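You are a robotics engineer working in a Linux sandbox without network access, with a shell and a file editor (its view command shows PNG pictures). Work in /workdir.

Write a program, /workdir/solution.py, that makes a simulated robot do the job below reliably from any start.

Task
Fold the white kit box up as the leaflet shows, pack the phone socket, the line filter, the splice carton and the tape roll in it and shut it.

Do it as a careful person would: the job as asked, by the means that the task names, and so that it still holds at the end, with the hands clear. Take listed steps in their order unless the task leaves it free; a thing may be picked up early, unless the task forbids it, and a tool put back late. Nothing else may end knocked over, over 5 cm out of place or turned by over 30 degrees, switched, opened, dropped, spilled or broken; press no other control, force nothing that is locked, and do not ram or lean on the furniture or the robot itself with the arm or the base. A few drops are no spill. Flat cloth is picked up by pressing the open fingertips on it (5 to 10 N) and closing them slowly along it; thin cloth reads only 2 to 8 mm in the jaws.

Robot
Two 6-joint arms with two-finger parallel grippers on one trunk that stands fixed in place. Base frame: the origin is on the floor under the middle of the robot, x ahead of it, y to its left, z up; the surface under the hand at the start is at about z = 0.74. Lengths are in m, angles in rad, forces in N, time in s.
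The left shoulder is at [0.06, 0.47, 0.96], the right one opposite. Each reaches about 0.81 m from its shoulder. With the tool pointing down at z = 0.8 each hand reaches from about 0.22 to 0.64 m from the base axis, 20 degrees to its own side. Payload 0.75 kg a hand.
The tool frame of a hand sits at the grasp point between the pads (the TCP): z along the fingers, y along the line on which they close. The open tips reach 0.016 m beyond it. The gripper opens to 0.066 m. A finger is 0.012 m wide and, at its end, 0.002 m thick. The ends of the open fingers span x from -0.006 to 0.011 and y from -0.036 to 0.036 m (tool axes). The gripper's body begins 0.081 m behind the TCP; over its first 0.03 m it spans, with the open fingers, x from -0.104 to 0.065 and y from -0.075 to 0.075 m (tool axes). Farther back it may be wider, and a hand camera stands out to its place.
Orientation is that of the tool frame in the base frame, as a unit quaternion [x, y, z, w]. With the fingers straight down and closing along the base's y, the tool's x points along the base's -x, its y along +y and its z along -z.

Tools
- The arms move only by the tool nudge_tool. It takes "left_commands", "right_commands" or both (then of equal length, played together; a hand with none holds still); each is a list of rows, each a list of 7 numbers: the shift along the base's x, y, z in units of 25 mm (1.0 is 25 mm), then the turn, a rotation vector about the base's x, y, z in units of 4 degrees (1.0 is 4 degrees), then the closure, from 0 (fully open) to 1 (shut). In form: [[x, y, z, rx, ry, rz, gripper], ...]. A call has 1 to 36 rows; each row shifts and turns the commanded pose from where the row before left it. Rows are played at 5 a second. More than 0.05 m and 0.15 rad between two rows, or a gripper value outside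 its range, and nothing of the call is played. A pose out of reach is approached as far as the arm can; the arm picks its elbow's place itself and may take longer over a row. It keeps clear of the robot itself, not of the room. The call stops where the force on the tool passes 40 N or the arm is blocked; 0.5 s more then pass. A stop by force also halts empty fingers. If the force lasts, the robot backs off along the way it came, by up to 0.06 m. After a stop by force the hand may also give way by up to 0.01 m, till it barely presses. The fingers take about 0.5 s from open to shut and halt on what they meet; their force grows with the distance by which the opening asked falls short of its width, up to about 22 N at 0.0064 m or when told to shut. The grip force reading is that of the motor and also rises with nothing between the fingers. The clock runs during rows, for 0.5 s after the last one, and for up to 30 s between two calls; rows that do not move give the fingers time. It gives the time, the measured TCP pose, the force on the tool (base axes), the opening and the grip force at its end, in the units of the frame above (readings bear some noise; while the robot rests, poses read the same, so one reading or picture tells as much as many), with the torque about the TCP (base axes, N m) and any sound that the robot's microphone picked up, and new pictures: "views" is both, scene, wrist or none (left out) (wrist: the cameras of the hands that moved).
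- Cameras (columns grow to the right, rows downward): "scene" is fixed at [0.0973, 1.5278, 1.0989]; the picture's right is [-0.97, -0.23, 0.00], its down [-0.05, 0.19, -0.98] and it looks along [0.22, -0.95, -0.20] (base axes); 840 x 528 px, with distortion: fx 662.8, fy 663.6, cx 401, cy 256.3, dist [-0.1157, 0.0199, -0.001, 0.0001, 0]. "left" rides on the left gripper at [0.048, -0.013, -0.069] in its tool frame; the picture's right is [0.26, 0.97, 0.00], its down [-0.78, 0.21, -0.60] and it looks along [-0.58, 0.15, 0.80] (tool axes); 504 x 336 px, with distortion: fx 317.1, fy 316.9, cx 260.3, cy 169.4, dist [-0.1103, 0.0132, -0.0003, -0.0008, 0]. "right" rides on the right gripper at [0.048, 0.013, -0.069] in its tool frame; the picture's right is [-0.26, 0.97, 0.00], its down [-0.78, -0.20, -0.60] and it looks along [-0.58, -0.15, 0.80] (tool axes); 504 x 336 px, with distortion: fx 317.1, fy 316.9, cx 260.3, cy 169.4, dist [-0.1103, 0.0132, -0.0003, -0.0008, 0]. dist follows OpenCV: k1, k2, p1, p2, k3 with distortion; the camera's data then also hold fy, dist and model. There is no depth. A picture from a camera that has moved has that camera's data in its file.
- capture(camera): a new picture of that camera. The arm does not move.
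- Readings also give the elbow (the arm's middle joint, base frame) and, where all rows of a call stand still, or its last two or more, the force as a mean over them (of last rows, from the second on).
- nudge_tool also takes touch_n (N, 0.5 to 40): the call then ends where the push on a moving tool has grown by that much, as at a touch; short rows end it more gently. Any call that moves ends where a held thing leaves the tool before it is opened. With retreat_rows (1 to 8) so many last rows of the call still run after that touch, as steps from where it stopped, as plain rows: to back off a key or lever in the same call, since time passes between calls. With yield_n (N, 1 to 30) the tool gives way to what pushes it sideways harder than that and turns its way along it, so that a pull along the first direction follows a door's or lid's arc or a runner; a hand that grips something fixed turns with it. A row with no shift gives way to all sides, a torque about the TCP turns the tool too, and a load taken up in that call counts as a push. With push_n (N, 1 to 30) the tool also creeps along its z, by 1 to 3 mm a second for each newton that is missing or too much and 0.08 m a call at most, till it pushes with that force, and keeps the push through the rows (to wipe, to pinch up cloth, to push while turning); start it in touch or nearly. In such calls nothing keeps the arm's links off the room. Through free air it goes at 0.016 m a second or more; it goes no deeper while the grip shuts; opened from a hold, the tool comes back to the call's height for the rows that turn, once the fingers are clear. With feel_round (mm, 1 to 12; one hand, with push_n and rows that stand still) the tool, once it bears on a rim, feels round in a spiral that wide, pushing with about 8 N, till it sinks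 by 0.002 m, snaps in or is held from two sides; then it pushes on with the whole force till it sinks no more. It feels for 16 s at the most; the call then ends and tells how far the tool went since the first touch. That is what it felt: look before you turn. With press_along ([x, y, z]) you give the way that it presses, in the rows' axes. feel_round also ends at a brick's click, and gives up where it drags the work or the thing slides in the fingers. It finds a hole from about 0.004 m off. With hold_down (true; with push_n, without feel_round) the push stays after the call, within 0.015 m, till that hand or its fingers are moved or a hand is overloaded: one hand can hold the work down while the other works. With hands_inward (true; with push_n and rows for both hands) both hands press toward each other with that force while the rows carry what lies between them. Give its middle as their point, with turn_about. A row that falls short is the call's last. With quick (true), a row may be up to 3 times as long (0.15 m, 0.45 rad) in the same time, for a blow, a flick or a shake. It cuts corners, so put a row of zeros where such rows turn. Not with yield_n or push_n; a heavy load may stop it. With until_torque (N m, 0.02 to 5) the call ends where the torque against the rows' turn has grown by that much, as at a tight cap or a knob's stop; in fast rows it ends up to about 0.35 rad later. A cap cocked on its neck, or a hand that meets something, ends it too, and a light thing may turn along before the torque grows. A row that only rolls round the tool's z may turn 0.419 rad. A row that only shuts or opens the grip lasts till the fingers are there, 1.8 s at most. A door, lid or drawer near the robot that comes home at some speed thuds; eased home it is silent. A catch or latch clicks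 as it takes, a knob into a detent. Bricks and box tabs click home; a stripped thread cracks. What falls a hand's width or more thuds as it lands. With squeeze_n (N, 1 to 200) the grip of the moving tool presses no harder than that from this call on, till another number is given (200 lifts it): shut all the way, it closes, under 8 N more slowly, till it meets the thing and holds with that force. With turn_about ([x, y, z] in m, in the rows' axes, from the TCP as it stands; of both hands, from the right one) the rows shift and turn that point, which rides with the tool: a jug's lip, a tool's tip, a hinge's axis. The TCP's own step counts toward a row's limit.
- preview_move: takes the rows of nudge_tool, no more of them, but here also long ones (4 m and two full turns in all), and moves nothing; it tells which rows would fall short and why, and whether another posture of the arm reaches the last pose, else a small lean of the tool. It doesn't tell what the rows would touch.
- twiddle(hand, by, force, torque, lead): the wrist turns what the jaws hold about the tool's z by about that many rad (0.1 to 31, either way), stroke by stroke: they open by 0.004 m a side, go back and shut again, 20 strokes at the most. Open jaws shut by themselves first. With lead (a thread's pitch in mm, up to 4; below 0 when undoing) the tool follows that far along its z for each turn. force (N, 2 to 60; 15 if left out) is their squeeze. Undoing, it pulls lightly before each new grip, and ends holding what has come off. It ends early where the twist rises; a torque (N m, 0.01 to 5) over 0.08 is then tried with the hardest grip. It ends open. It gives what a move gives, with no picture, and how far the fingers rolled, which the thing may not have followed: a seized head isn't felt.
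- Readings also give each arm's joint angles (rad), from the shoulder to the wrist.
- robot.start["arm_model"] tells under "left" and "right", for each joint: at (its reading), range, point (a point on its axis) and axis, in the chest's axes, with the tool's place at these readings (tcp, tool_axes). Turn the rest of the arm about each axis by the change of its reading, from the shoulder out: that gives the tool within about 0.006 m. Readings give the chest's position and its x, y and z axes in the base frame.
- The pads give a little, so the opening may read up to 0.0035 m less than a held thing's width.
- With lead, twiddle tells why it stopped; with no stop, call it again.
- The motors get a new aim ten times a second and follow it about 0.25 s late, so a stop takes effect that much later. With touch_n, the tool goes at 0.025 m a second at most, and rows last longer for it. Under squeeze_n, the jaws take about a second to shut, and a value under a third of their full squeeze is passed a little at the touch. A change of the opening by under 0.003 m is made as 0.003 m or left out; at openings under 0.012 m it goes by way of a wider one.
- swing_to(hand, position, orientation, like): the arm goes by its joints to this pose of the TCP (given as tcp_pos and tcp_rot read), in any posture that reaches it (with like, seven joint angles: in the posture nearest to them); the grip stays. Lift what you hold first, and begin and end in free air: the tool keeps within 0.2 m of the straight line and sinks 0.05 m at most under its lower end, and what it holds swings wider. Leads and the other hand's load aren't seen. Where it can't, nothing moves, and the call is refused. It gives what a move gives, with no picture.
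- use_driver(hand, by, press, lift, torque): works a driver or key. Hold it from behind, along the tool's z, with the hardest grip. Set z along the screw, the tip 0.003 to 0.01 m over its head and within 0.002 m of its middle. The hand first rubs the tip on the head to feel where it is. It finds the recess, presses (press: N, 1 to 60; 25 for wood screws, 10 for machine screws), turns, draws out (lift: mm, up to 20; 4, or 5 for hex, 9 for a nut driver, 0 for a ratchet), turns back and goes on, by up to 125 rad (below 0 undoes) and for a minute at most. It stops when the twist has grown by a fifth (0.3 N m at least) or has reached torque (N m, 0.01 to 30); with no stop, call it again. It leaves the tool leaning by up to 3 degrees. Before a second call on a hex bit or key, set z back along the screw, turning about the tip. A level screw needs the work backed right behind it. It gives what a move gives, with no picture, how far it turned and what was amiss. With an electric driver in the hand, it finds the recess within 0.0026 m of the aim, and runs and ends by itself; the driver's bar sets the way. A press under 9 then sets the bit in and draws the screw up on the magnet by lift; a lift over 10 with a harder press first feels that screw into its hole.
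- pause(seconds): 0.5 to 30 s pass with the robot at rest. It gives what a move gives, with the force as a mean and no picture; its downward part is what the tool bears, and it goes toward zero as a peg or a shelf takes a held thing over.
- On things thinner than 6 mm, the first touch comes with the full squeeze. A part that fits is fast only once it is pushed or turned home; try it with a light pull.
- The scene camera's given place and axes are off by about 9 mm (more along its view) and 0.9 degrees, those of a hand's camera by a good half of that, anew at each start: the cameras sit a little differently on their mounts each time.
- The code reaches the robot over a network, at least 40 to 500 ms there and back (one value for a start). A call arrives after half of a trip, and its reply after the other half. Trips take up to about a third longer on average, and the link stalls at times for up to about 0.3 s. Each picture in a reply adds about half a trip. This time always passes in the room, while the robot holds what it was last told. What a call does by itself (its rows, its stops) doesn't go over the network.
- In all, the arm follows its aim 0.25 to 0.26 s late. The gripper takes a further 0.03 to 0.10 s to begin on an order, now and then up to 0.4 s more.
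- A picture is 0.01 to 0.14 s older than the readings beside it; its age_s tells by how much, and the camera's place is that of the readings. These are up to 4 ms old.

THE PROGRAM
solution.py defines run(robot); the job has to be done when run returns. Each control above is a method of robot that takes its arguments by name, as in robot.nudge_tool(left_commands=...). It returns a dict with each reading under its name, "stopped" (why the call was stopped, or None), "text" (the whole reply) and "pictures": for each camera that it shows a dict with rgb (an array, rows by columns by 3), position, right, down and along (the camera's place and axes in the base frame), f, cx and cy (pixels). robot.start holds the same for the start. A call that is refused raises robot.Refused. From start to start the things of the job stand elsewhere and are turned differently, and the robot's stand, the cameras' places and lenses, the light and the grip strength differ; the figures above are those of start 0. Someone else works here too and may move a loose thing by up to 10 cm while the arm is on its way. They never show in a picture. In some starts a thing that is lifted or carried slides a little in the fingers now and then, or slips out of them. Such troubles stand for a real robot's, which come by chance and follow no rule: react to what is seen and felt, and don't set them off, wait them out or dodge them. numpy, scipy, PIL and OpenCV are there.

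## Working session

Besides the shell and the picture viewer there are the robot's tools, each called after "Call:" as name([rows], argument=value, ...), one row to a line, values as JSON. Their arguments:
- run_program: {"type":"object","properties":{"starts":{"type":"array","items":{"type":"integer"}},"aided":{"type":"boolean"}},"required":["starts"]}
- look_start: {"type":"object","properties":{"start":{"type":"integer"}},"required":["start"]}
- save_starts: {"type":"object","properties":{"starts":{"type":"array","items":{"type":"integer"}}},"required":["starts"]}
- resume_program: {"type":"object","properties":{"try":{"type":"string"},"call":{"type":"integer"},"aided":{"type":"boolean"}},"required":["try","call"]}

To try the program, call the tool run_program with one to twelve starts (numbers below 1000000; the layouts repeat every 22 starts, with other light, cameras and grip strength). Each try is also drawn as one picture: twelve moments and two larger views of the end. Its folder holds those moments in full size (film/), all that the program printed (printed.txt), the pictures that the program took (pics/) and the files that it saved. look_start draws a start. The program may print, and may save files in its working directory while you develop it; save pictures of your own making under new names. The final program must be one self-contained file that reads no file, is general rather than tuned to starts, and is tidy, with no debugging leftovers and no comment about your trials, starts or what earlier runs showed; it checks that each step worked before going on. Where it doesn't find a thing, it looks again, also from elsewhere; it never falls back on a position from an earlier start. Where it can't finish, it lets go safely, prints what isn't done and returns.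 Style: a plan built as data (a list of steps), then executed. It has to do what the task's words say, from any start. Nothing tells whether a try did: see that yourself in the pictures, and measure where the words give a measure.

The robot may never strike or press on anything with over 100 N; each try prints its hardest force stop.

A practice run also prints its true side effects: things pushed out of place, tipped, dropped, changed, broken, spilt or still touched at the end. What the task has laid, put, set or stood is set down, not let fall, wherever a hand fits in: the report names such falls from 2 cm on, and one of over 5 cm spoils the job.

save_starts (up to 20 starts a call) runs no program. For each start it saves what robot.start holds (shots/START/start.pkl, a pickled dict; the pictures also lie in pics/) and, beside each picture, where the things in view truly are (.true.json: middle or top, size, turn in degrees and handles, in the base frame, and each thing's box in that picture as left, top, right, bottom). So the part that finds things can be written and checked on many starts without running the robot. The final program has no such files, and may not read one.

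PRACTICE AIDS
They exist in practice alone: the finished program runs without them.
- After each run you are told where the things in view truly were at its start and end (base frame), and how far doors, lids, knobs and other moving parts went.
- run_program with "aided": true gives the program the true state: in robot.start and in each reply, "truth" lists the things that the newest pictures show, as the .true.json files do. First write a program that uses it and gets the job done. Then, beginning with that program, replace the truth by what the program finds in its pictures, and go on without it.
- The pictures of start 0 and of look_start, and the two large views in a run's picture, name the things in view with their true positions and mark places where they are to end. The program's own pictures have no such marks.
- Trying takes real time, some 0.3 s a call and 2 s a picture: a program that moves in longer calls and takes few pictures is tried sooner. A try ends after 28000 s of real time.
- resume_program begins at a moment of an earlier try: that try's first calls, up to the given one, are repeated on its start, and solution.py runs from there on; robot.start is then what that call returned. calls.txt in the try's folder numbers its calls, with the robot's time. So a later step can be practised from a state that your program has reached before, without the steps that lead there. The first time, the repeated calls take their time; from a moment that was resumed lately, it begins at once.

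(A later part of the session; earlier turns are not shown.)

Call:
run_program(starts=[443,444,446,447,448,449,451,453,454,457,459,461], aided=true)

```text
start 443: the program ran to its end; ended at 1639 s after 600 calls; force stops 0; side effects: none; picture: runs/069_start443/film.png
truly, at the start (base frame, m): white kit box middle [0.48, 0.017, 0.741], turned 5.0 degrees; phone socket middle [0.362, -0.23, 0.752], turned -29.0 degrees; white kit box inside top [0.48, 0.018, 0.742], turned 5.0 degrees; line filter middle [0.44, -0.242, 0.751], turned -89.0 degrees; splice carton middle [0.613, -0.266, 0.752], turned -68.0 degrees; tape roll middle [0.515, -0.204, 0.751], turned 107.0 degrees; white kit box left side middle [0.364, 0.006, 0.741], turned to -0.0 degrees (shut 90.0, open 0.0); white kit box left back ear middle [0.354, 0.126, 0.741], turned to 0.0 degrees (shut 90.0, open 0.0); white kit box left front ear middle [0.374, -0.115, 0.741], turned to -0.0 degrees (shut 90.0, open 0.0); white kit box inner wall middle [0.496, -0.16, 0.741], turned to 0.0 degrees (shut 90.0, open 0.0); white kit box back wall middle [0.47, 0.137, 0.741], turned to 0.0 degrees (shut 90.0, open 0.0); white kit box wall top middle [0.493, -0.132, 0.741], turned to -0.0 degrees (shut 90.0, open 0.0); white kit box front wall middle [0.491, -0.104, 0.741], turned to 0.0 degrees (shut 90.0, open 0.0); white kit box left lid wing middle [0.351, 0.248, 0.741], turned to 0.0 degrees (shut 90.0, open 0.0); white kit box lid middle [0.46, 0.253, 0.741], turned to 0.0 degrees (shut 90.0, open 0.0); white kit box right side middle [0.597, 0.027, 0.741], turned to 0.0 degrees (shut 90.0, open 0.0)
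truly, at the end (base frame, m): white kit box middle [0.38, 0.119, 0.741], turned 0.0 degrees; white kit box back wall middle [0.38, 0.214, 0.767], turned to 88.5 degrees (shut 90.0, open 0.0); white kit box lid middle [0.38, 0.124, 0.791], turned to 92.9 degrees (shut 90.0, open 0.0); white kit box left side middle [0.289, 0.12, 0.767], turned to 91.3 degrees (shut 90.0, open 0.0); white kit box right lid wing middle [0.467, 0.12, 0.77], turned to 90.6 degrees (shut 90.0, open 0.0); white kit box right side middle [0.471, 0.118, 0.767], turned to 90.5 degrees (shut 90.0, open 0.0); white kit box wall top middle [0.379, 0.026, 0.793], turned to 95.8 degrees (shut 90.0, open 0.0); white kit box lid flap middle [0.379, 0.032, 0.766], turned to 87.1 degrees (shut 90.0, open 0.0); white kit box inner wall middle [0.379, 0.029, 0.767], turned to 83.4 degrees (shut 90.0, open 0.0); white kit box front wall middle [0.379, 0.024, 0.767], turned to 89.5 degrees (shut 90.0, open 0.0)
truly, parts that move: white kit box left side turns from 90 (shut) to 0 (open) degrees: -0 at the start, -0 to 145.3 on the way, 91.3 at the end; white kit box left back ear turns from 90 (shut) to 0 (open) degrees: 0 at the start, -17.1 to 143.4 on the way, 89.6 at the end; white kit box left front ear turns from 90 (shut) to 0 (open) degrees: -0 at the start, -16.9 to 137.9 on the way, 89.6 at the end; white kit box inner wall turns from 90 (shut) to 0 (open) degrees: 0 at the start, -0.1 to 106.3 on the way, 83.4 at the end; white kit box back wall turns from 90 (shut) to 0 (open) degrees: 0 at the start, -1.1 to 90.5 on the way, 88.5 at the end; white kit box wall top turns from 90 (shut) to 0 (open) degrees: -0 at the start, -0.1 to 101.9 on the way, 95.8 at the end; white kit box front wall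 turns from 90 (shut) to 0 (open) degrees: 0 at the start, -0.1 to 93.2 on the way, 89.5 at the end; white kit box left lid wing turns from 90 (shut) to 0 (open) degrees: 0 at the start, 0 to 172 on the way, 90.9 at the end
The box is folded, packed and shut.

start 444: the program ran to its end; ended at 1833 s after 631 calls; force stops 1, the hardest at 55 N; side effects: none; picture: runs/069_start444/film.png
truly, at the start (base frame, m): white kit box middle [0.393, 0.123, 0.741], turned 7.0 degrees; phone socket middle [0.303, -0.152, 0.752], turned -78.0 degrees; white kit box inside top [0.393, 0.124, 0.742], turned 7.0 degrees; line filter middle [0.388, -0.164, 0.751], turned 77.0 degrees; splice carton middle [0.464, -0.142, 0.752], turned -90.0 degrees; tape roll middle [0.576, -0.137, 0.749], turned -141.0 degrees; white kit box left side middle [0.277, 0.109, 0.741], turned to 0.0 degrees (shut 90.0, open 0.0); white kit box front wall middle [0.408, 0.003, 0.741], turned to -0.0 degrees (shut 90.0, open 0.0); white kit box left front ear middle [0.292, -0.012, 0.741], turned to -0.0 degrees (shut 90.0, open 0.0); white kit box wall top middle [0.412, -0.025, 0.741], turned to -0.0 degrees (shut 90.0, open 0.0); white kit box back wall middle [0.378, 0.243, 0.741], turned to -0.0 degrees (shut 90.0, open 0.0); white kit box left back ear middle [0.262, 0.228, 0.741], turned to 0.0 degrees (shut 90.0, open 0.0); white kit box right side middle [0.509, 0.138, 0.741], turned to 0.0 degrees (shut 90.0, open 0.0); white kit box inner wall middle [0.415, -0.052, 0.741], turned to -0.0 degrees (shut 90.0, open 0.0); white kit box right front ear middle [0.524, 0.017, 0.741], turned to -0.0 degrees (shut 90.0, open 0.0); white kit box right back ear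 middle [0.494, 0.257, 0.741], turned to 0.0 degrees (shut 90.0, open 0.0)
truly, at the end (base frame, m): white kit box back wall middle [0.389, 0.216, 0.767], turned to 88.2 degrees (shut 90.0, open 0.0); white kit box lid middle [0.388, 0.125, 0.79], turned to 93.8 degrees (shut 90.0, open 0.0); white kit box left lid wing middle [0.301, 0.123, 0.769], turned to 89.6 degrees (shut 90.0, open 0.0); white kit box left side middle [0.297, 0.121, 0.767], turned to 89.8 degrees (shut 90.0, open 0.0); white kit box right lid wing middle [0.475, 0.121, 0.769], turned to 92.5 degrees (shut 90.0, open 0.0); white kit box right side middle [0.479, 0.119, 0.767], turned to 90.9 degrees (shut 90.0, open 0.0); white kit box wall top middle [0.387, 0.028, 0.793], turned to 96.6 degrees (shut 90.0, open 0.0)
truly, parts that move: white kit box left side turns from 90 (shut) to 0 (open) degrees: 0 at the start, 0 to 146.5 on the way, 89.8 at the end; white kit box front wall turns from 90 (shut) to 0 (open) degrees: -0 at the start, -0.1 to 92.9 on the way, 89.5 at the end; white kit box left front ear turns from 90 (shut) to 0 (open) degrees: -0 at the start, -19.8 to 134.4 on the way, 89.6 at the end; white kit box wall top turns from 90 (shut) to 0 (open) degrees: -0 at the start, -0.1 to 101.9 on the way, 96.6 at the end; white kit box back wall turns from 90 (shut) to 0 (open) degrees: -0 at the start, -3.9 to 90.5 on the way, 88.2 at the end; white kit box left back ear turns from 90 (shut) to 0 (open) degrees: 0 at the start, -19.7 to 133.5 on the way, 89.5 at the end; white kit box right side turns from 90 (shut) to 0 (open) degrees: 0 at the start, 0 to 146.1 on the way, 90.9 at the end; white kit box inner wall turns from 90 (shut) to 0 (open) degrees: -0 at the start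, -0 to 106.2 on the way, 82.6 at the end
inner wall rolled and its tabs home: the right hand does not reach [374.  52. 764.]
back ears in: a move was stopped: stopped in row 4 (left hand): the force on the tool passed its limit at 55 N (the readings are from after the stop); the commanded pose is now the measured one
The box is folded, packed and shut.

start 446: the program ran to its end; ended at 1680 s after 598 calls; force stops 0; side effects: none; picture: runs/069_start446/film.png
truly, at the start (base frame, m): white kit box middle [0.452, 0.129, 0.741], turned 18.0 degrees; phone socket middle [0.299, -0.129, 0.752], turned 124.0 degrees; white kit box inside top [0.452, 0.13, 0.742], turned 18.0 degrees; line filter middle [0.373, -0.137, 0.751], turned -89.0 degrees; splice carton middle [0.461, -0.155, 0.752], turned 2.0 degrees; tape roll middle [0.632, -0.13, 0.749], turned 70.0 degrees; white kit box left front ear middle [0.38, -0.023, 0.741], turned to -0.0 degrees (shut 90.0, open 0.0); white kit box inner wall middle [0.508, -0.039, 0.741], turned to -0.0 degrees (shut 90.0, open 0.0); white kit box left side middle [0.341, 0.092, 0.741], turned to 0.0 degrees (shut 90.0, open 0.0); white kit box wall top middle [0.499, -0.013, 0.741], turned to -0.0 degrees (shut 90.0, open 0.0); white kit box left back ear middle [0.304, 0.206, 0.741], turned to 0.0 degrees (shut 90.0, open 0.0); white kit box front wall middle [0.49, 0.014, 0.741], turned to -0.0 degrees (shut 90.0, open 0.0); white kit box back wall middle [0.414, 0.244, 0.741], turned to -0.0 degrees (shut 90.0, open 0.0); white kit box left lid wing middle [0.274, 0.324, 0.741], turned to 0.0 degrees (shut 90.0, open 0.0); white kit box right front ear middle [0.602, 0.05, 0.741], turned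 to -0.0 degrees (shut 90.0, open 0.0); white kit box lid middle [0.378, 0.355, 0.741], turned to 0.0 degrees (shut 90.0, open 0.0)
truly, at the end (base frame, m): white kit box back wall middle [0.381, 0.201, 0.767], turned to 88.2 degrees (shut 90.0, open 0.0); white kit box lid middle [0.378, 0.111, 0.79], turned to 93.6 degrees (shut 90.0, open 0.0); white kit box left lid wing middle [0.29, 0.111, 0.769], turned to 89.7 degrees (shut 90.0, open 0.0); white kit box left side middle [0.287, 0.109, 0.767], turned to 90.5 degrees (shut 90.0, open 0.0); white kit box right lid wing middle [0.463, 0.105, 0.769], turned to 96.3 degrees (shut 90.0, open 0.0); white kit box right side middle [0.468, 0.103, 0.767], turned to 90.0 degrees (shut 90.0, open 0.0); white kit box wall top middle [0.374, 0.014, 0.793], turned to 96.0 degrees (shut 90.0, open 0.0)
truly, parts that move: white kit box left front ear turns from 90 (shut) to 0 (open) degrees: -0 at the start, -16.7 to 134.6 on the way, 89.6 at the end; white kit box inner wall turns from 90 (shut) to 0 (open) degrees: -0 at the start, -0.1 to 107.1 on the way, 83.2 at the end; white kit box left side turns from 90 (shut) to 0 (open) degrees: 0 at the start, 0 to 145.5 on the way, 90.5 at the end; white kit box wall top turns from 90 (shut) to 0 (open) degrees: -0 at the start, -0.1 to 101.5 on the way, 96 at the end; white kit box left back ear turns from 90 (shut) to 0 (open) degrees: 0 at the start, -16.9 to 137.2 on the way, 89.5 at the end; white kit box front wall turns from 90 (shut) to 0 (open) degrees: -0 at the start, -0.1 to 93.6 on the way, 89.5 at the end; white kit box back wall turns from 90 (shut) to 0 (open) degrees: -0 at the start, -1.1 to 90.5 on the way, 88.2 at the end; white kit box left lid wing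 turns from 90 (shut) to 0 (open) degrees: 0 at the start, 0 to 172 on the way, 89.7 at the end
line filter packed: the line filter is not held as planned
The box is folded, packed and shut.

start 447: the program ran to its end; ended at 1957 s after 707 calls; force stops 0; side effects: none; picture: runs/069_start447/film.png
truly, at the start (base frame, m): white kit box middle [0.514, 0.222, 0.741], turned -15.0 degrees; phone socket middle [0.405, -0.055, 0.752], turned -1.0 degrees; white kit box inside top [0.514, 0.223, 0.742], turned -15.0 degrees; line filter middle [0.351, 0.026, 0.751], turned -33.0 degrees; splice carton middle [0.514, -0.051, 0.752], turned -98.0 degrees; tape roll middle [0.598, -0.104, 0.749], turned 145.0 degrees; white kit box left front ear middle [0.369, 0.136, 0.741], turned to 0.0 degrees (shut 90.0, open 0.0); white kit box left side middle [0.401, 0.253, 0.741], turned to -0.0 degrees (shut 90.0, open 0.0); white kit box front wall middle [0.482, 0.106, 0.741], turned to 0.0 degrees (shut 90.0, open 0.0); white kit box wall top middle [0.474, 0.078, 0.741], turned to -0.0 degrees (shut 90.0, open 0.0); white kit box inner wall middle [0.467, 0.051, 0.741], turned to -0.0 degrees (shut 90.0, open 0.0); white kit box left back ear middle [0.433, 0.369, 0.741], turned to -0.0 degrees (shut 90.0, open 0.0); white kit box back wall middle [0.546, 0.338, 0.741], turned to -0.1 degrees (shut 90.0, open 0.0); white kit box right front ear middle [0.594, 0.074, 0.741], turned to 0.0 degrees (shut 90.0, open 0.0)
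truly, at the end (base frame, m): white kit box back wall middle [0.385, 0.227, 0.767], turned to 87.8 degrees (shut 90.0, open 0.0); white kit box lid middle [0.385, 0.137, 0.79], turned to 94.1 degrees (shut 90.0, open 0.0); white kit box left lid wing middle [0.298, 0.134, 0.769], turned to 89.6 degrees (shut 90.0, open 0.0); white kit box left side middle [0.294, 0.132, 0.767], turned to 90.2 degrees (shut 90.0, open 0.0); white kit box right lid wing middle [0.472, 0.134, 0.769], turned to 91.3 degrees (shut 90.0, open 0.0); white kit box right side middle [0.476, 0.132, 0.767], turned to 91.0 degrees (shut 90.0, open 0.0); white kit box wall top middle [0.386, 0.039, 0.793], turned to 90.8 degrees (shut 90.0, open 0.0); white kit box lid flap middle [0.386, 0.046, 0.765], turned to 85.8 degrees (shut 90.0, open 0.0); white kit box inner wall middle [0.386, 0.042, 0.767], turned to 88.4 degrees (shut 90.0, open 0.0)
truly, parts that move: white kit box left front ear turns from 90 (shut) to 0 (open) degrees: 0 at the start, -14.8 to 136.3 on the way, 89.6 at the end; white kit box left side turns from 90 (shut) to 0 (open) degrees: -0 at the start, -0 to 145.3 on the way, 90.2 at the end; white kit box front wall turns from 90 (shut) to 0 (open) degrees: 0 at the start, -0.1 to 94.1 on the way, 89.5 at the end; white kit box wall top turns from 90 (shut) to 0 (open) degrees: -0 at the start, -0.1 to 101.4 on the way, 90.8 at the end; white kit box inner wall turns from 90 (shut) to 0 (open) degrees: -0 at the start, -0.1 to 105.8 on the way, 88.4 at the end; white kit box left back ear turns from 90 (shut) to 0 (open) degrees: -0 at the start, -14.8 to 140.1 on the way, 89.5 at the end; white kit box back wall turns from 90 (shut) to 0 (open) degrees: -0.1 at the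 start, -2.3 to 90.5 on the way, 87.8 at the end; white kit box right front ear turns from 90 (shut) to 0 (open) degrees: 0 at the start, -19.4 to 135.4 on the way, 89.6 at the end
The box is folded, packed and shut.

start 448: the program ran to its end; ended at 1861 s after 641 calls; force stops 0; side effects: none; picture: runs/069_start448/film.png
truly, at the start (base frame, m): white kit box middle [0.468, 0.29, 0.741], turned -3.0 degrees; phone socket middle [0.363, -0.011, 0.752], turned -46.0 degrees; white kit box inside top [0.468, 0.291, 0.742], turned -3.0 degrees; line filter middle [0.476, -0.036, 0.751], turned 80.0 degrees; splice carton middle [0.377, -0.099, 0.752], turned -19.0 degrees; tape roll middle [0.56, -0.001, 0.749], turned -177.0 degrees; white kit box left front ear middle [0.346, 0.174, 0.741], turned to 0.0 degrees (shut 90.0, open 0.0); white kit box left side middle [0.351, 0.295, 0.741], turned to -0.0 degrees (shut 90.0, open 0.0); white kit box front wall middle [0.463, 0.169, 0.741], turned to 0.0 degrees (shut 90.0, open 0.0); white kit box wall top middle [0.462, 0.141, 0.741], turned to -0.0 degrees (shut 90.0, open 0.0); white kit box inner wall middle [0.46, 0.113, 0.741], turned to -0.0 degrees (shut 90.0, open 0.0); white kit box left back ear middle [0.357, 0.415, 0.741], turned to -0.0 degrees (shut 90.0, open 0.0); white kit box back wall middle [0.473, 0.411, 0.741], turned to -0.1 degrees (shut 90.0, open 0.0); white kit box right front ear middle [0.579, 0.163, 0.741], turned to 0.0 degrees (shut 90.0, open 0.0); white kit box right side middle [0.585, 0.285, 0.741], turned to -0.0 degrees (shut 90.0, open 0.0); white kit box right back ear middle [0.59, 0.405, 0.741], turned to -0.0 degrees (shut 90.0, open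 0.0)
truly, at the end (base frame, m): white kit box left back ear middle [0.316, 0.201, 0.767], turned to 89.5 degrees (shut 90.0, open 0.0); white kit box back wall middle [0.379, 0.204, 0.767], turned to 87.9 degrees (shut 90.0, open 0.0); white kit box lid middle [0.379, 0.114, 0.79], turned to 94.0 degrees (shut 90.0, open 0.0); white kit box left lid wing middle [0.291, 0.111, 0.769], turned to 89.8 degrees (shut 90.0, open 0.0); white kit box left side middle [0.287, 0.109, 0.767], turned to 89.7 degrees (shut 90.0, open 0.0); white kit box right lid wing middle [0.465, 0.11, 0.769], turned to 92.8 degrees (shut 90.0, open 0.0); white kit box right side middle [0.469, 0.108, 0.767], turned to 90.7 degrees (shut 90.0, open 0.0); white kit box wall top middle [0.378, 0.016, 0.793], turned to 96.1 degrees (shut 90.0, open 0.0)
truly, parts that move: white kit box left front ear turns from 90 (shut) to 0 (open) degrees: 0 at the start, -23.7 to 134.6 on the way, 89.6 at the end; white kit box left side turns from 90 (shut) to 0 (open) degrees: -0 at the start, -0 to 148.7 on the way, 89.7 at the end; white kit box front wall turns from 90 (shut) to 0 (open) degrees: 0 at the start, -0.1 to 94.4 on the way, 89.5 at the end; white kit box wall top turns from 90 (shut) to 0 (open) degrees: -0 at the start, -0.1 to 101.3 on the way, 96.1 at the end; white kit box inner wall turns from 90 (shut) to 0 (open) degrees: -0 at the start, -0.1 to 106.8 on the way, 83.1 at the end; white kit box left back ear turns from 90 (shut) to 0 (open) degrees: -0 at the start, -23.6 to 137.8 on the way, 89.5 at the end; white kit box back wall turns from 90 (shut) to 0 (open) degrees: -0.1 at the start, -2.5 to 90.5 on the way, 87.9 at the end; white kit box right front ear turns from 90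 (shut) to 0 (open) degrees: 0 at the start, -17.6 to 136.5 on the way, 89.6 at the end
The box is folded, packed and shut.

start 449: the program ran to its end; ended at 1858 s after 605 calls; force stops 0; side effects: none; picture: runs/069_start449/film.png
truly, at the start (base frame, m): white kit box middle [0.454, 0.086, 0.741], turned 3.0 degrees; phone socket middle [0.317, -0.18, 0.752], turned 90.0 degrees; white kit box inside top [0.454, 0.088, 0.742], turned 3.0 degrees; line filter middle [0.4, -0.197, 0.751], turned -24.0 degrees; splice carton middle [0.52, -0.182, 0.752], turned -10.0 degrees; tape roll middle [0.672, -0.186, 0.749], turned -132.0 degrees; white kit box left side middle [0.338, 0.08, 0.741], turned to 0.0 degrees (shut 90.0, open 0.0); white kit box left front ear middle [0.345, -0.041, 0.741], turned to -0.0 degrees (shut 90.0, open 0.0); white kit box front wall middle [0.461, -0.034, 0.741], turned to -0.0 degrees (shut 90.0, open 0.0); white kit box left back ear middle [0.331, 0.2, 0.741], turned to 0.0 degrees (shut 90.0, open 0.0); white kit box wall top middle [0.463, -0.062, 0.741], turned to -0.0 degrees (shut 90.0, open 0.0); white kit box inner wall middle [0.464, -0.09, 0.741], turned to -0.0 degrees (shut 90.0, open 0.0); white kit box back wall middle [0.448, 0.207, 0.741], turned to -0.0 degrees (shut 90.0, open 0.0); white kit box right side middle [0.571, 0.093, 0.741], turned to 0.0 degrees (shut 90.0, open 0.0); white kit box right front ear middle [0.578, -0.028, 0.741], turned to -0.0 degrees (shut 90.0, open 0.0); white kit box right back ear middle [0.564, 0.213, 0.741], turned to 0.0 degrees (shut 90.0, open 0.0)
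truly, at the end (base frame, m): white kit box back wall middle [0.382, 0.222, 0.767], turned to 88.5 degrees (shut 90.0, open 0.0); white kit box lid middle [0.382, 0.131, 0.79], turned to 93.4 degrees (shut 90.0, open 0.0); white kit box left lid wing middle [0.295, 0.128, 0.769], turned to 89.4 degrees (shut 90.0, open 0.0); white kit box left side middle [0.292, 0.126, 0.767], turned to 90.9 degrees (shut 90.0, open 0.0); white kit box right lid wing middle [0.469, 0.128, 0.769], turned to 93.6 degrees (shut 90.0, open 0.0); white kit box right side middle [0.473, 0.126, 0.767], turned to 90.5 degrees (shut 90.0, open 0.0); white kit box wall top middle [0.382, 0.034, 0.793], turned to 96.0 degrees (shut 90.0, open 0.0); white kit box lid flap middle [0.382, 0.04, 0.765], turned to 86.6 degrees (shut 90.0, open 0.0)
truly, parts that move: white kit box left side turns from 90 (shut) to 0 (open) degrees: 0 at the start, 0 to 144.5 on the way, 90.9 at the end; white kit box left front ear turns from 90 (shut) to 0 (open) degrees: -0 at the start, -13.8 to 134.8 on the way, 89.6 at the end; white kit box front wall turns from 90 (shut) to 0 (open) degrees: -0 at the start, -0.1 to 91.4 on the way, 89.5 at the end; white kit box left back ear turns from 90 (shut) to 0 (open) degrees: 0 at the start, -13.7 to 138.8 on the way, 89.6 at the end; white kit box wall top turns from 90 (shut) to 0 (open) degrees: -0 at the start, -0.1 to 100.7 on the way, 96 at the end; white kit box inner wall turns from 90 (shut) to 0 (open) degrees: -0 at the start, -0.1 to 106.4 on the way, 83.2 at the end; white kit box back wall turns from 90 (shut) to 0 (open) degrees: -0 at the start, -4.2 to 90.5 on the way, 88.5 at the end; white kit box right side turns from 90 (shut) to 0 (open)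 degrees: 0 at the start, 0 to 146.3 on the way, 90.5 at the end
splice carton packed: a finger has landed on the splice carton
tape roll packed: a finger has landed on the tape roll
The box is folded, packed and shut.

start 451: the program ran to its end; ended at 1822 s after 605 calls; force stops 0; side effects: none; picture: runs/069_start451/film.png
truly, at the start (base frame, m): white kit box middle [0.419, 0.178, 0.741], turned 7.0 degrees; phone socket middle [0.296, -0.093, 0.752], turned -42.0 degrees; white kit box inside top [0.419, 0.18, 0.742], turned 7.0 degrees; line filter middle [0.399, -0.159, 0.751], turned -90.0 degrees; splice carton middle [0.618, -0.147, 0.752], turned -51.0 degrees; tape roll middle [0.528, -0.165, 0.749], turned 165.0 degrees; white kit box left side middle [0.303, 0.164, 0.741], turned to -0.0 degrees (shut 90.0, open 0.0); white kit box left front ear middle [0.318, 0.044, 0.741], turned to 0.0 degrees (shut 90.0, open 0.0); white kit box inner wall middle [0.441, 0.003, 0.741], turned to -0.0 degrees (shut 90.0, open 0.0); white kit box front wall middle [0.434, 0.059, 0.741], turned to 0.0 degrees (shut 90.0, open 0.0); white kit box wall top middle [0.437, 0.03, 0.741], turned to -0.0 degrees (shut 90.0, open 0.0); white kit box left back ear middle [0.289, 0.284, 0.741], turned to -0.0 degrees (shut 90.0, open 0.0); white kit box back wall middle [0.405, 0.298, 0.741], turned to -0.1 degrees (shut 90.0, open 0.0); white kit box right side middle [0.536, 0.192, 0.741], turned to -0.0 degrees (shut 90.0, open 0.0); white kit box right front ear middle [0.55, 0.072, 0.741], turned to 0.0 degrees (shut 90.0, open 0.0); white kit box right back ear middle [0.521, 0.311, 0.741], turned to -0.0 degrees (shut 90.0, open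 0.0)
truly, at the end (base frame, m): white kit box middle [0.383, 0.13, 0.741], turned -3.0 degrees; phone socket middle [0.407, 0.08, 0.754], turned -93.0 degrees; white kit box inside top [0.383, 0.132, 0.742], turned -3.0 degrees; line filter middle [0.338, 0.099, 0.753], turned -3.0 degrees; splice carton middle [0.351, 0.003, 0.752], turned -22.0 degrees; tape roll middle [0.528, -0.165, 0.749], turned 165.0 degrees; white kit box lid flap middle [0.399, 0.448, 0.841], turned to 62.8 degrees (shut 90.0, open 0.0); white kit box left lid wing middle [0.307, 0.361, 0.81], turned to 90.0 degrees (shut 90.0, open 0.0); white kit box lid middle [0.395, 0.359, 0.789], turned to -1.7 degrees (shut 90.0, open 0.0); white kit box right lid wing middle [0.48, 0.352, 0.81], turned to 95.1 degrees (shut 90.0, open 0.0); white kit box left back ear middle [0.325, 0.227, 0.766], turned to 87.6 degrees (shut 90.0, open 0.0); white kit box back wall middle [0.389, 0.249, 0.75], turned to 20.8 degrees (shut 90.0, open 0.0); white kit box right back ear middle [0.45, 0.22, 0.766], turned to 88.1 degrees (shut 90.0, open 0.0); white kit box left side middle [0.293, 0.135, 0.767], turned to 91.1 degrees (shut 90.0, open 0.0); white kit box right side middle [0.474, 0.126, 0.767], turned to 91.4 degrees (shut 90.0, open 0.0); white kit box wall top middle [0.379, 0.038, 0.793], turned to 91.2 degrees (shut 90.0, open 0.0)
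truly, parts that move: white kit box left side turns from 90 (shut) to 0 (open) degrees: -0 at the start, -0 to 145.6 on the way, 91.1 at the end; white kit box left front ear turns from 90 (shut) to 0 (open) degrees: 0 at the start, -16.6 to 134.6 on the way, 89.6 at the end; white kit box inner wall turns from 90 (shut) to 0 (open) degrees: -0 at the start, -0.1 to 106.1 on the way, 88 at the end; white kit box front wall turns from 90 (shut) to 0 (open) degrees: 0 at the start, -0.1 to 92.2 on the way, 89.5 at the end; white kit box wall top turns from 90 (shut) to 0 (open) degrees: -0 at the start, -0 to 101.2 on the way, 91.2 at the end; white kit box left back ear turns from 90 (shut) to 0 (open) degrees: -0 at the start, -16.6 to 141.9 on the way, 87.6 at the end; white kit box back wall turns from 90 (shut) to 0 (open) degrees: -0.1 at the start, -2 to 84.5 on the way, 20.8 at the end; white kit box right side turns from 90 (shut) to 0 (open) degrees: -0 at the start, -0 to 149.9 on the way, 91.4 at the end
splice carton packed: the splice carton is not held as planned
Not done: splice carton packed; tape roll packed; all four seen in the box; lid still up; lid shut

start 453: the program ran to its end; ended at 1778 s after 601 calls; force stops 0; side effects: none; picture: runs/069_start453/film.png
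truly, at the start (base frame, m): white kit box middle [0.472, 0.23, 0.741], turned 21.0 degrees; phone socket middle [0.477, -0.042, 0.752], turned -12.0 degrees; white kit box inside top [0.472, 0.231, 0.742], turned 21.0 degrees; line filter middle [0.307, 0.066, 0.751], turned -18.0 degrees; splice carton middle [0.31, -0.024, 0.752], turned 123.0 degrees; tape roll middle [0.606, -0.035, 0.749], turned -33.0 degrees; white kit box back wall middle [0.43, 0.343, 0.741], turned to -0.1 degrees (shut 90.0, open 0.0); white kit box left back ear middle [0.321, 0.301, 0.741], turned to -0.0 degrees (shut 90.0, open 0.0); white kit box left side middle [0.362, 0.188, 0.741], turned to -0.0 degrees (shut 90.0, open 0.0); white kit box lid middle [0.388, 0.452, 0.741], turned to 0.1 degrees (shut 90.0, open 0.0); white kit box right back ear middle [0.539, 0.383, 0.741], turned to -0.0 degrees (shut 90.0, open 0.0); white kit box left lid wing middle [0.286, 0.418, 0.741], turned to 0.0 degrees (shut 90.0, open 0.0); white kit box right side middle [0.582, 0.271, 0.741], turned to -0.0 degrees (shut 90.0, open 0.0); white kit box left front ear middle [0.406, 0.075, 0.741], turned to 0.0 degrees (shut 90.0, open 0.0); white kit box front wall middle [0.515, 0.117, 0.741], turned to 0.0 degrees (shut 90.0, open 0.0); white kit box right lid wing middle [0.488, 0.494, 0.741], turned to 0.0 degrees (shut 90.0, open 0.0)
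truly, at the end (base frame, m): white kit box inside top [0.387, 0.122, 0.742], turned 1.0 degrees; white kit box back wall middle [0.386, 0.217, 0.767], turned to 87.8 degrees (shut 90.0, open 0.0); white kit box lid middle [0.387, 0.127, 0.79], turned to 94.1 degrees (shut 90.0, open 0.0); white kit box left lid wing middle [0.299, 0.123, 0.769], turned to 89.8 degrees (shut 90.0, open 0.0); white kit box left side middle [0.297, 0.12, 0.767], turned to 91.3 degrees (shut 90.0, open 0.0); white kit box right lid wing middle [0.472, 0.124, 0.769], turned to 97.2 degrees (shut 90.0, open 0.0); white kit box right side middle [0.478, 0.122, 0.767], turned to 90.2 degrees (shut 90.0, open 0.0); white kit box wall top middle [0.388, 0.029, 0.793], turned to 95.9 degrees (shut 90.0, open 0.0); white kit box lid flap middle [0.388, 0.035, 0.765], turned to 85.8 degrees (shut 90.0, open 0.0); white kit box inner wall middle [0.388, 0.032, 0.767], turned to 83.3 degrees (shut 90.0, open 0.0)
truly, parts that move: white kit box back wall turns from 90 (shut) to 0 (open) degrees: -0.1 at the start, -3.3 to 90.5 on the way, 87.8 at the end; white kit box left back ear turns from 90 (shut) to 0 (open) degrees: -0 at the start, -19.9 to 140.4 on the way, 89.5 at the end; white kit box left side turns from 90 (shut) to 0 (open) degrees: -0 at the start, -0 to 147.4 on the way, 91.3 at the end; white kit box lid turns from 90 (shut) to 0 (open) degrees: 0.1 at the start, -1.9 to 94.1 on the way, 94.1 at the end; white kit box right back ear turns from 90 (shut) to 0 (open) degrees: -0 at the start, -13.5 to 142.1 on the way, 89.5 at the end; white kit box left lid wing turns from 90 (shut) to 0 (open) degrees: 0 at the start, 0 to 172 on the way, 89.8 at the end; white kit box right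 side turns from 90 (shut) to 0 (open) degrees: -0 at the start, -0 to 144.9 on the way, 90.2 at the end; white kit box left front ear turns from 90 (shut) to 0 (open) degrees: 0 at the start, -19.9 to 139 on the way, 89.6 at the end
phone socket packed: the phone socket has slipped
The box is folded, packed and shut.

start 454: the program ran to its end; ended at 1646 s after 591 calls; force stops 0; side effects: none; picture: runs/069_start454/film.png
truly, at the start (base frame, m): white kit box middle [0.421, 0.092, 0.741], turned 6.0 degrees; phone socket middle [0.322, -0.235, 0.752], turned -99.0 degrees; white kit box inside top [0.421, 0.093, 0.742], turned 6.0 degrees; line filter middle [0.442, -0.206, 0.751], turned -88.0 degrees; splice carton middle [0.549, -0.219, 0.752], turned -80.0 degrees; tape roll middle [0.653, -0.23, 0.749], turned -173.0 degrees; white kit box left side middle [0.304, 0.079, 0.741], turned to 0.0 degrees (shut 90.0, open 0.0); white kit box left front ear middle [0.318, -0.041, 0.741], turned to -0.0 degrees (shut 90.0, open 0.0); white kit box inner wall middle [0.44, -0.084, 0.741], turned to -0.0 degrees (shut 90.0, open 0.0); white kit box wall top middle [0.437, -0.056, 0.741], turned to -0.0 degrees (shut 90.0, open 0.0); white kit box front wall middle [0.434, -0.028, 0.741], turned to -0.0 degrees (shut 90.0, open 0.0); white kit box left back ear middle [0.292, 0.199, 0.741], turned to 0.0 degrees (shut 90.0, open 0.0); white kit box back wall middle [0.408, 0.212, 0.741], turned to -0.0 degrees (shut 90.0, open 0.0); white kit box right front ear middle [0.55, -0.016, 0.741], turned to -0.0 degrees (shut 90.0, open 0.0); white kit box right side middle [0.537, 0.104, 0.741], turned to 0.0 degrees (shut 90.0, open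 0.0); white kit box left lid wing middle [0.287, 0.32, 0.741], turned to 0.0 degrees (shut 90.0, open 0.0)
truly, at the end (base frame, m): white kit box middle [0.385, 0.131, 0.741], turned 0.0 degrees; white kit box back wall middle [0.385, 0.227, 0.767], turned to 87.8 degrees (shut 90.0, open 0.0); white kit box lid middle [0.385, 0.137, 0.79], turned to 94.1 degrees (shut 90.0, open 0.0); white kit box left lid wing middle [0.297, 0.134, 0.769], turned to 89.7 degrees (shut 90.0, open 0.0); white kit box left side middle [0.294, 0.131, 0.767], turned to 90.9 degrees (shut 90.0, open 0.0); white kit box right lid wing middle [0.47, 0.134, 0.769], turned to 95.6 degrees (shut 90.0, open 0.0); white kit box right side middle [0.476, 0.131, 0.767], turned to 90.3 degrees (shut 90.0, open 0.0); white kit box wall top middle [0.385, 0.039, 0.793], turned to 90.9 degrees (shut 90.0, open 0.0); white kit box lid flap middle [0.385, 0.045, 0.765], turned to 85.8 degrees (shut 90.0, open 0.0); white kit box inner wall middle [0.385, 0.041, 0.767], turned to 88.3 degrees (shut 90.0, open 0.0); white kit box front wall middle [0.385, 0.036, 0.767], turned to 89.5 degrees (shut 90.0, open 0.0)
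truly, parts that move: white kit box left side turns from 90 (shut) to 0 (open) degrees: 0 at the start, 0 to 147.8 on the way, 90.9 at the end; white kit box left front ear turns from 90 (shut) to 0 (open) degrees: -0 at the start, -21.2 to 136.9 on the way, 89.6 at the end; white kit box inner wall turns from 90 (shut) to 0 (open) degrees: -0 at the start, -0.2 to 106.8 on the way, 88.3 at the end; white kit box wall top turns from 90 (shut) to 0 (open) degrees: -0 at the start, -0.1 to 101.4 on the way, 90.9 at the end; white kit box front wall turns from 90 (shut) to 0 (open) degrees: -0 at the start, -0.1 to 94.5 on the way, 89.5 at the end; white kit box left back ear turns from 90 (shut) to 0 (open) degrees: 0 at the start, -21.1 to 140 on the way, 89.5 at the end; white kit box back wall turns from 90 (shut) to 0 (open) degrees: -0 at the start, -2 to 90.5 on the way, 87.8 at the end; white kit box right front ear turns from 90 (shut) to 0 (open) degrees: -0 at the start, -13.3 to 135.8 on the way, 89.6 at the end
phone socket packed: a finger has landed on the phone socket
The box is folded, packed and shut.

start 457: the program ran to its end; ended at 1781 s after 598 calls; force stops 0; side effects: none; picture: runs/069_start457/film.png
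truly, at the start (base frame, m): white kit box middle [0.37, 0.104, 0.741], turned -16.0 degrees; phone socket middle [0.334, -0.176, 0.752], turned -156.0 degrees; white kit box inside top [0.37, 0.105, 0.742], turned -16.0 degrees; line filter middle [0.653, -0.176, 0.751], turned -7.0 degrees; splice carton middle [0.448, -0.131, 0.752], turned -95.0 degrees; tape roll middle [0.522, -0.146, 0.749], turned -77.0 degrees; white kit box front wall middle [0.337, -0.012, 0.741], turned to -0.0 degrees (shut 90.0, open 0.0); white kit box wall top middle [0.329, -0.039, 0.741], turned to -0.0 degrees (shut 90.0, open 0.0); white kit box left side middle [0.257, 0.136, 0.741], turned to 0.0 degrees (shut 90.0, open 0.0); white kit box left front ear middle [0.224, 0.02, 0.741], turned to -0.0 degrees (shut 90.0, open 0.0); white kit box inner wall middle [0.321, -0.066, 0.741], turned to -0.0 degrees (shut 90.0, open 0.0); white kit box right side middle [0.483, 0.072, 0.741], turned to 0.0 degrees (shut 90.0, open 0.0); white kit box right front ear middle [0.449, -0.045, 0.741], turned to -0.0 degrees (shut 90.0, open 0.0); white kit box back wall middle [0.403, 0.22, 0.741], turned to -0.0 degrees (shut 90.0, open 0.0); white kit box left back ear middle [0.291, 0.252, 0.741], turned to 0.0 degrees (shut 90.0, open 0.0); white kit box right back ear middle [0.515, 0.187, 0.741], turned to 0.0 degrees (shut 90.0, open 0.0)
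truly, at the end (base frame, m): white kit box back wall middle [0.382, 0.21, 0.767], turned to 87.8 degrees (shut 90.0, open 0.0); white kit box lid middle [0.381, 0.12, 0.79], turned to 94.1 degrees (shut 90.0, open 0.0); white kit box left lid wing middle [0.293, 0.119, 0.769], turned to 89.6 degrees (shut 90.0, open 0.0); white kit box left side middle [0.29, 0.116, 0.767], turned to 90.7 degrees (shut 90.0, open 0.0); white kit box right lid wing middle [0.467, 0.116, 0.769], turned to 93.3 degrees (shut 90.0, open 0.0); white kit box right side middle [0.472, 0.113, 0.767], turned to 89.9 degrees (shut 90.0, open 0.0); white kit box wall top middle [0.379, 0.022, 0.793], turned to 96.0 degrees (shut 90.0, open 0.0)
truly, parts that move: white kit box front wall turns from 90 (shut) to 0 (open) degrees: -0 at the start, -0.1 to 94.2 on the way, 89.5 at the end; white kit box wall top turns from 90 (shut) to 0 (open) degrees: -0 at the start, -0.1 to 100.9 on the way, 96 at the end; white kit box left side turns from 90 (shut) to 0 (open) degrees: 0 at the start, 0 to 144.7 on the way, 90.7 at the end; white kit box left front ear turns from 90 (shut) to 0 (open) degrees: -0 at the start, -16.4 to 135.4 on the way, 89.6 at the end; white kit box inner wall turns from 90 (shut) to 0 (open) degrees: -0 at the start, -0.5 to 106.2 on the way, 83.2 at the end; white kit box right side turns from 90 (shut) to 0 (open) degrees: 0 at the start, 0 to 145.6 on the way, 89.9 at the end; white kit box right front ear turns from 90 (shut) to 0 (open) degrees: -0 at the start, -15.9 to 137.6 on the way, 89.6 at the end; white kit box back wall turns from 90 (shut) to 0 (open) degrees: -0 at the start, -2.2 to 90.5 on the way, 87.8 at the end
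The box is folded, packed and shut.

start 459: the program ran to its end; ended at 1653 s after 532 calls; force stops 0; side effects: none; picture: runs/069_start459/film.png
truly, at the start (base frame, m): white kit box middle [0.472, 0.221, 0.741], turned -17.0 degrees; phone socket middle [0.289, -0.123, 0.752], turned -84.0 degrees; white kit box inside top [0.473, 0.222, 0.742], turned -17.0 degrees; line filter middle [0.345, -0.039, 0.751], turned -6.0 degrees; splice carton middle [0.446, -0.091, 0.752], turned -35.0 degrees; tape roll middle [0.636, -0.105, 0.749], turned 55.0 degrees; white kit box left side middle [0.36, 0.255, 0.741], turned to 0.0 degrees (shut 90.0, open 0.0); white kit box left front ear middle [0.326, 0.138, 0.741], turned to -0.0 degrees (shut 90.0, open 0.0); white kit box inner wall middle [0.421, 0.052, 0.741], turned to -0.0 degrees (shut 90.0, open 0.0); white kit box front wall middle [0.438, 0.106, 0.741], turned to -0.0 degrees (shut 90.0, open 0.0); white kit box wall top middle [0.429, 0.078, 0.741], turned to -0.0 degrees (shut 90.0, open 0.0); white kit box left back ear middle [0.395, 0.37, 0.741], turned to 0.0 degrees (shut 90.0, open 0.0); white kit box back wall middle [0.507, 0.337, 0.741], turned to -0.0 degrees (shut 90.0, open 0.0); white kit box right side middle [0.584, 0.188, 0.741], turned to 0.0 degrees (shut 90.0, open 0.0); white kit box right front ear middle [0.549, 0.071, 0.741], turned to -0.0 degrees (shut 90.0, open 0.0); white kit box right back ear middle [0.619, 0.303, 0.741], turned to 0.0 degrees (shut 90.0, open 0.0)
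truly, at the end (base frame, m): white kit box inside top [0.385, 0.134, 0.742], turned 1.0 degrees; white kit box back wall middle [0.384, 0.228, 0.767], turned to 87.8 degrees (shut 90.0, open 0.0); white kit box lid middle [0.385, 0.138, 0.791], turned to 93.4 degrees (shut 90.0, open 0.0); white kit box left lid wing middle [0.297, 0.134, 0.77], turned to 89.5 degrees (shut 90.0, open 0.0); white kit box left side middle [0.294, 0.132, 0.767], turned to 90.7 degrees (shut 90.0, open 0.0); white kit box right lid wing middle [0.47, 0.135, 0.77], turned to 96.5 degrees (shut 90.0, open 0.0); white kit box right side middle [0.475, 0.133, 0.767], turned to 90.8 degrees (shut 90.0, open 0.0); white kit box wall top middle [0.386, 0.04, 0.793], turned to 88.7 degrees (shut 90.0, open 0.0); white kit box lid flap middle [0.386, 0.046, 0.767], turned to 86.5 degrees (shut 90.0, open 0.0); white kit box inner wall middle [0.386, 0.043, 0.768], turned to 90.5 degrees (shut 90.0, open 0.0); white kit box front wall middle [0.386, 0.038, 0.767], turned to 89.5 degrees (shut 90.0, open 0.0)
truly, parts that move: white kit box left side turns from 90 (shut) to 0 (open) degrees: 0 at the start, 0 to 147.3 on the way, 90.7 at the end; white kit box left front ear turns from 90 (shut) to 0 (open) degrees: -0 at the start, -22.8 to 137.7 on the way, 89.6 at the end; white kit box inner wall turns from 90 (shut) to 0 (open) degrees: -0 at the start, -0.2 to 106.5 on the way, 90.5 at the end; white kit box front wall turns from 90 (shut) to 0 (open) degrees: -0 at the start, -0.1 to 93.9 on the way, 89.5 at the end; white kit box wall top turns from 90 (shut) to 0 (open) degrees: -0 at the start, -0.1 to 100.9 on the way, 88.7 at the end; white kit box left back ear turns from 90 (shut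) to 0 (open) degrees: 0 at the start, -22.7 to 142.8 on the way, 89.5 at the end; white kit box back wall turns from 90 (shut) to 0 (open) degrees: -0 at the start, -1 to 90.5 on the way, 87.8 at the end; white kit box right side turns from 90 (shut) to 0 (open) degrees: 0 at the start, 0 to 143.9 on the way, 90.8 at the end
The box is folded, packed and shut.

start 461: the program ran to its end; ended at 1653 s after 592 calls; force stops 0; side effects: none; picture: runs/069_start461/film.png
truly, at the start (base frame, m): white kit box middle [0.435, 0.016, 0.741], turned -16.0 degrees; phone socket middle [0.378, -0.263, 0.752], turned -141.0 degrees; white kit box inside top [0.436, 0.017, 0.742], turned -16.0 degrees; line filter middle [0.631, -0.226, 0.751], turned 150.0 degrees; splice carton middle [0.48, -0.278, 0.752], turned -98.0 degrees; tape roll middle [0.644, -0.137, 0.749], turned -65.0 degrees; white kit box left side middle [0.323, 0.049, 0.741], turned to 0.0 degrees (shut 90.0, open 0.0); white kit box inner wall middle [0.386, -0.154, 0.741], turned to -0.0 degrees (shut 90.0, open 0.0); white kit box left front ear middle [0.289, -0.068, 0.741], turned to -0.0 degrees (shut 90.0, open 0.0); white kit box left back ear middle [0.357, 0.164, 0.741], turned to 0.0 degrees (shut 90.0, open 0.0); white kit box wall top middle [0.394, -0.127, 0.741], turned to -0.0 degrees (shut 90.0, open 0.0); white kit box right front ear middle [0.514, -0.133, 0.741], turned to -0.0 degrees (shut 90.0, open 0.0); white kit box front wall middle [0.402, -0.1, 0.741], turned to -0.0 degrees (shut 90.0, open 0.0); white kit box back wall middle [0.469, 0.132, 0.741], turned to -0.0 degrees (shut 90.0, open 0.0); white kit box left lid wing middle [0.398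, 0.278, 0.741], turned to 0.0 degrees (shut 90.0, open 0.0); white kit box right side middle [0.548, -0.017, 0.741], turned to 0.0 degrees (shut 90.0, open 0.0)
truly, at the end (base frame, m): white kit box back wall middle [0.381, 0.227, 0.767], turned to 88.3 degrees (shut 90.0, open 0.0); white kit box lid middle [0.38, 0.136, 0.79], turned to 93.6 degrees (shut 90.0, open 0.0); white kit box left lid wing middle [0.292, 0.134, 0.769], turned to 89.5 degrees (shut 90.0, open 0.0); white kit box left side middle [0.289, 0.132, 0.767], turned to 90.8 degrees (shut 90.0, open 0.0); white kit box right lid wing middle [0.466, 0.132, 0.769], turned to 93.2 degrees (shut 90.0, open 0.0); white kit box right side middle [0.471, 0.13, 0.767], turned to 90.5 degrees (shut 90.0, open 0.0); white kit box wall top middle [0.379, 0.039, 0.793], turned to 95.9 degrees (shut 90.0, open 0.0); white kit box lid flap middle [0.379, 0.045, 0.765], turned to 86.4 degrees (shut 90.0, open 0.0); white kit box inner wall middle [0.379, 0.042, 0.767], turned to 83.3 degrees (shut 90.0, open 0.0); white kit box front wall middle [0.379, 0.036, 0.767], turned to 89.5 degrees (shut 90.0, open 0.0)
truly, parts that move: white kit box left side turns from 90 (shut) to 0 (open) degrees: 0 at the start, 0 to 147.8 on the way, 90.8 at the end; white kit box inner wall turns from 90 (shut) to 0 (open) degrees: -0 at the start, -0.1 to 106.1 on the way, 83.3 at the end; white kit box left front ear turns from 90 (shut) to 0 (open) degrees: -0 at the start, -22.9 to 135 on the way, 89.6 at the end; white kit box left back ear turns from 90 (shut) to 0 (open) degrees: 0 at the start, -22.8 to 143.2 on the way, 89.5 at the end; white kit box wall top turns from 90 (shut) to 0 (open) degrees: -0 at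 the start, -0.2 to 101.6 on the way, 95.9 at the end; white kit box right front ear turns from 90 (shut) to 0 (open) degrees: -0 at the start, -14.5 to 137.2 on the way, 89.6 at the end; white kit box front wall turns from 90 (shut) to 0 (open) degrees: -0 at the start, -0.1 to 93.6 on the way, 89.5 at the end; white kit box back wall turns from 90 (shut) to 0 (open) degrees: -0 at the start, -3.2 to 90.5 on the way, 88.3 at the end
The box is folded, packed and shut.
```

```bash
cd /workdir; tail -qn1 runs/069_*/out.txt | cut -c1-60; sed -n '/splice carton packed/,$p' runs/069_start451/out.txt | cut -c1-110 | uniq | head -70
```

```text
MB 206 real 1908 sim 1638.7 | LS91 RS90 LFE90 LBE90 RBE90 WT
MB 221 real 2125 sim 1832.8 | LS90 RS91 LBE90 RBE90 WT97 BW8
MB 221 real 2014 sim 1679.6 | LS90 RS90 LBE90 RBE90 WT96 BW8
MB 221 real 2168 sim 1956.7 | LS90 RS91 LFE90 LBE90 RBE90 WT
MB 220 real 2140 sim 1861.0 | LS90 RS91 LBE90 RBE90 WT96 BW8
MB 220 real 2106 sim 1858.1 | LS91 RS90 LFE90 LBE90 RBE90 WT
MB 220 real 2151 sim 1822.0 | LS91 RS91 LBE88 RBE88 WT91 BW2
MB 221 real 2031 sim 1778.1 | LS91 RS90 LFE90 LBE90 RBE90 WT
MB 221 real 2007 sim 1645.6 | LS91 RS90 LFE90 LBE90 RBE90 WT
MB 221 real 2053 sim 1780.4 | LS91 RS90 LFE90 LBE90 RBE90 WT
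MB 220 real 1993 sim 1652.5 | LS91 RS91 LFE90 LBE90 RBE90 WT
MB 220 real 1891 sim 1653.2 | LS91 RS90 LFE90 LBE90 RBE90 WT
# 23 splice carton packed c563 t1678
  plan l splice n21 None 
  plan r splice n23 tilt16 skew0 -> 338,-36 
  see c565 tape r 534,-159 e2,0
  see c565 splice 623,-140 e3,0
  plan r splice n23 tilt16 skew0 -> 338,-36 
  TROUBLE c569 the splice carton is not held as planned
  look c574 0.93 d0.8 0.5,-0.0,0.2
  see c576 splice 712,-182 e2,0
  plan l splice n21 None 
  plan r splice n23 tilt47 skew24 -> 338,-36 
  see c577 splice 710,-184 e5,0
  plan r splice n23 tilt37 skew24 -> 338,-36 
   ! 583 stopped in row 3 (right hand): the held thing left the tool; the commanded pose is now the measured o
  see c588 splice 355,6 e1,-0
  plan l splice n21 None 
  plan r splice n23 None 
  plan l splice n131 None 
  see c590 splice 355,6 e1,1
  plan l splice n63 None 
  plan r splice n23 None 
  plan l splice n131 None 
  see c591 splice 354,6 e1,-0
  plan l splice n63 None 
  plan r splice n23 None 
  plan l splice n131 None 
  MISS c592 splice 355,6
  see c594 splice 354,7 e2,0
  plan l splice n63 None 
  plan r splice n23 None 
  plan l splice n131 None 
  see c596 splice 354,6 e1,-0
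  plan l splice n189 None 
  plan r splice n23 None 
  plan l splice n131 None 
  see c597 splice 355,6 e1,-0
  plan l splice n189 None 
  plan r splice n23 None 
  plan l splice n131 None 
  MISS c598 splice 355,6
  see c600 splice 355,6 e1,0
  plan l splice n189 None 
  plan r splice n23 None 
  plan l splice n131 None 
  see c602 splice 354,6 e1,-0
  plan l splice n429 None 
  plan r splice n23 None 
  plan l splice n131 None 
  see c603 splice 354,6 e1,-1
  plan l splice n429 None 
  plan r splice n23 None 
  plan l splice n131 None 
  see c604 splice 354,6 e1,-0
  plan l splice n429 None 
  plan r splice n23 None 
  plan l splice n131 None 
MB 220 real 2151 sim 1822.0 | LS91 RS91 LBE88 RBE88 WT91 BW21 LID-2 LW90 RW95 FL63
```

```bash
cd /workdir; grep -H "CLING\|TROUBLE\|MISS" runs/069_*/out.txt | sed 's/runs.069_start//; s/.out.txt//' | cut -c1-100; python3 an61.py 069
```

```text
443:  MISS c92 line f 436,-234
443:  MISS c93 line f 436,-234
444:  TROUBLE c436 the right hand does not reach [374.  52. 764.]
444:  TROUBLE c483 a move was stopped: stopped in row 4 (left hand): 
446:  TROUBLE c511 the line filter is not held as planned
449:  TROUBLE c529 a finger has landed on the splice carton
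449:  TROUBLE c555 a finger has landed on the tape roll
451:  MISS c109 phone  338,636
451:  TROUBLE c569 the splice carton is not held as planned
451:  MISS c592 splice 355,6
451:  MISS c598 splice 355,6
453:  TROUBLE c522 the phone socket has slipped
454:  TROUBLE c487 a finger has landed on the phone socket
457:  MISS c24 tape r 527,-138
panel FL:n18 0.67/0.50 LS:n14 0.86/0.50 LW:n13 0.92/0.85 RS:n14 0.93/0.07 RW:n14 0.93/0.29
halts False:n5 0.80/0.20 True:n68 0.85/0.46
g 2:n1 1.00/0.00 3:n12 0.67/0.17 4:n12 0.75/0.42 5:n8 0.88/0.62 6:n18 0.83/0.61 7:n21 1.00/0.43 8:n1 1.00/0.00
w 56:n4 1.00/0.25 57:n1 1.00/0.00 58:n3 0.33/0.33 59:n2 0.50/0.00 60:n11 0.91/0.36 61:n17 0.88/0.35 62:n21 1.00/0.62 63:n7 0.86/0.57 64:n5 0.40/0.40 65:n2 0.50/0.50
closed 1:n7 0.71/0.57 2:n8 0.62/0.62 3:n15 0.87/0.33 4:n20 1.00/0.50 5:n12 0.83/0.33 6:n3 1.00/0.67 7:n2 0.50/0.50 8:n2 0.50/0.00 9:n2 1.00/0.50 10:n2 1.00/0.00
F 12:n5 0.80/0.80 15:n10 0.80/0.60 18:n31 0.94/0.35 21:n23 0.74/0.35 24:n3 1.00/0.67 27:n1 1.00/1.00
tries [ 0 49 10  0  1]
[(('069_start447', 'FL'), 4)]
```

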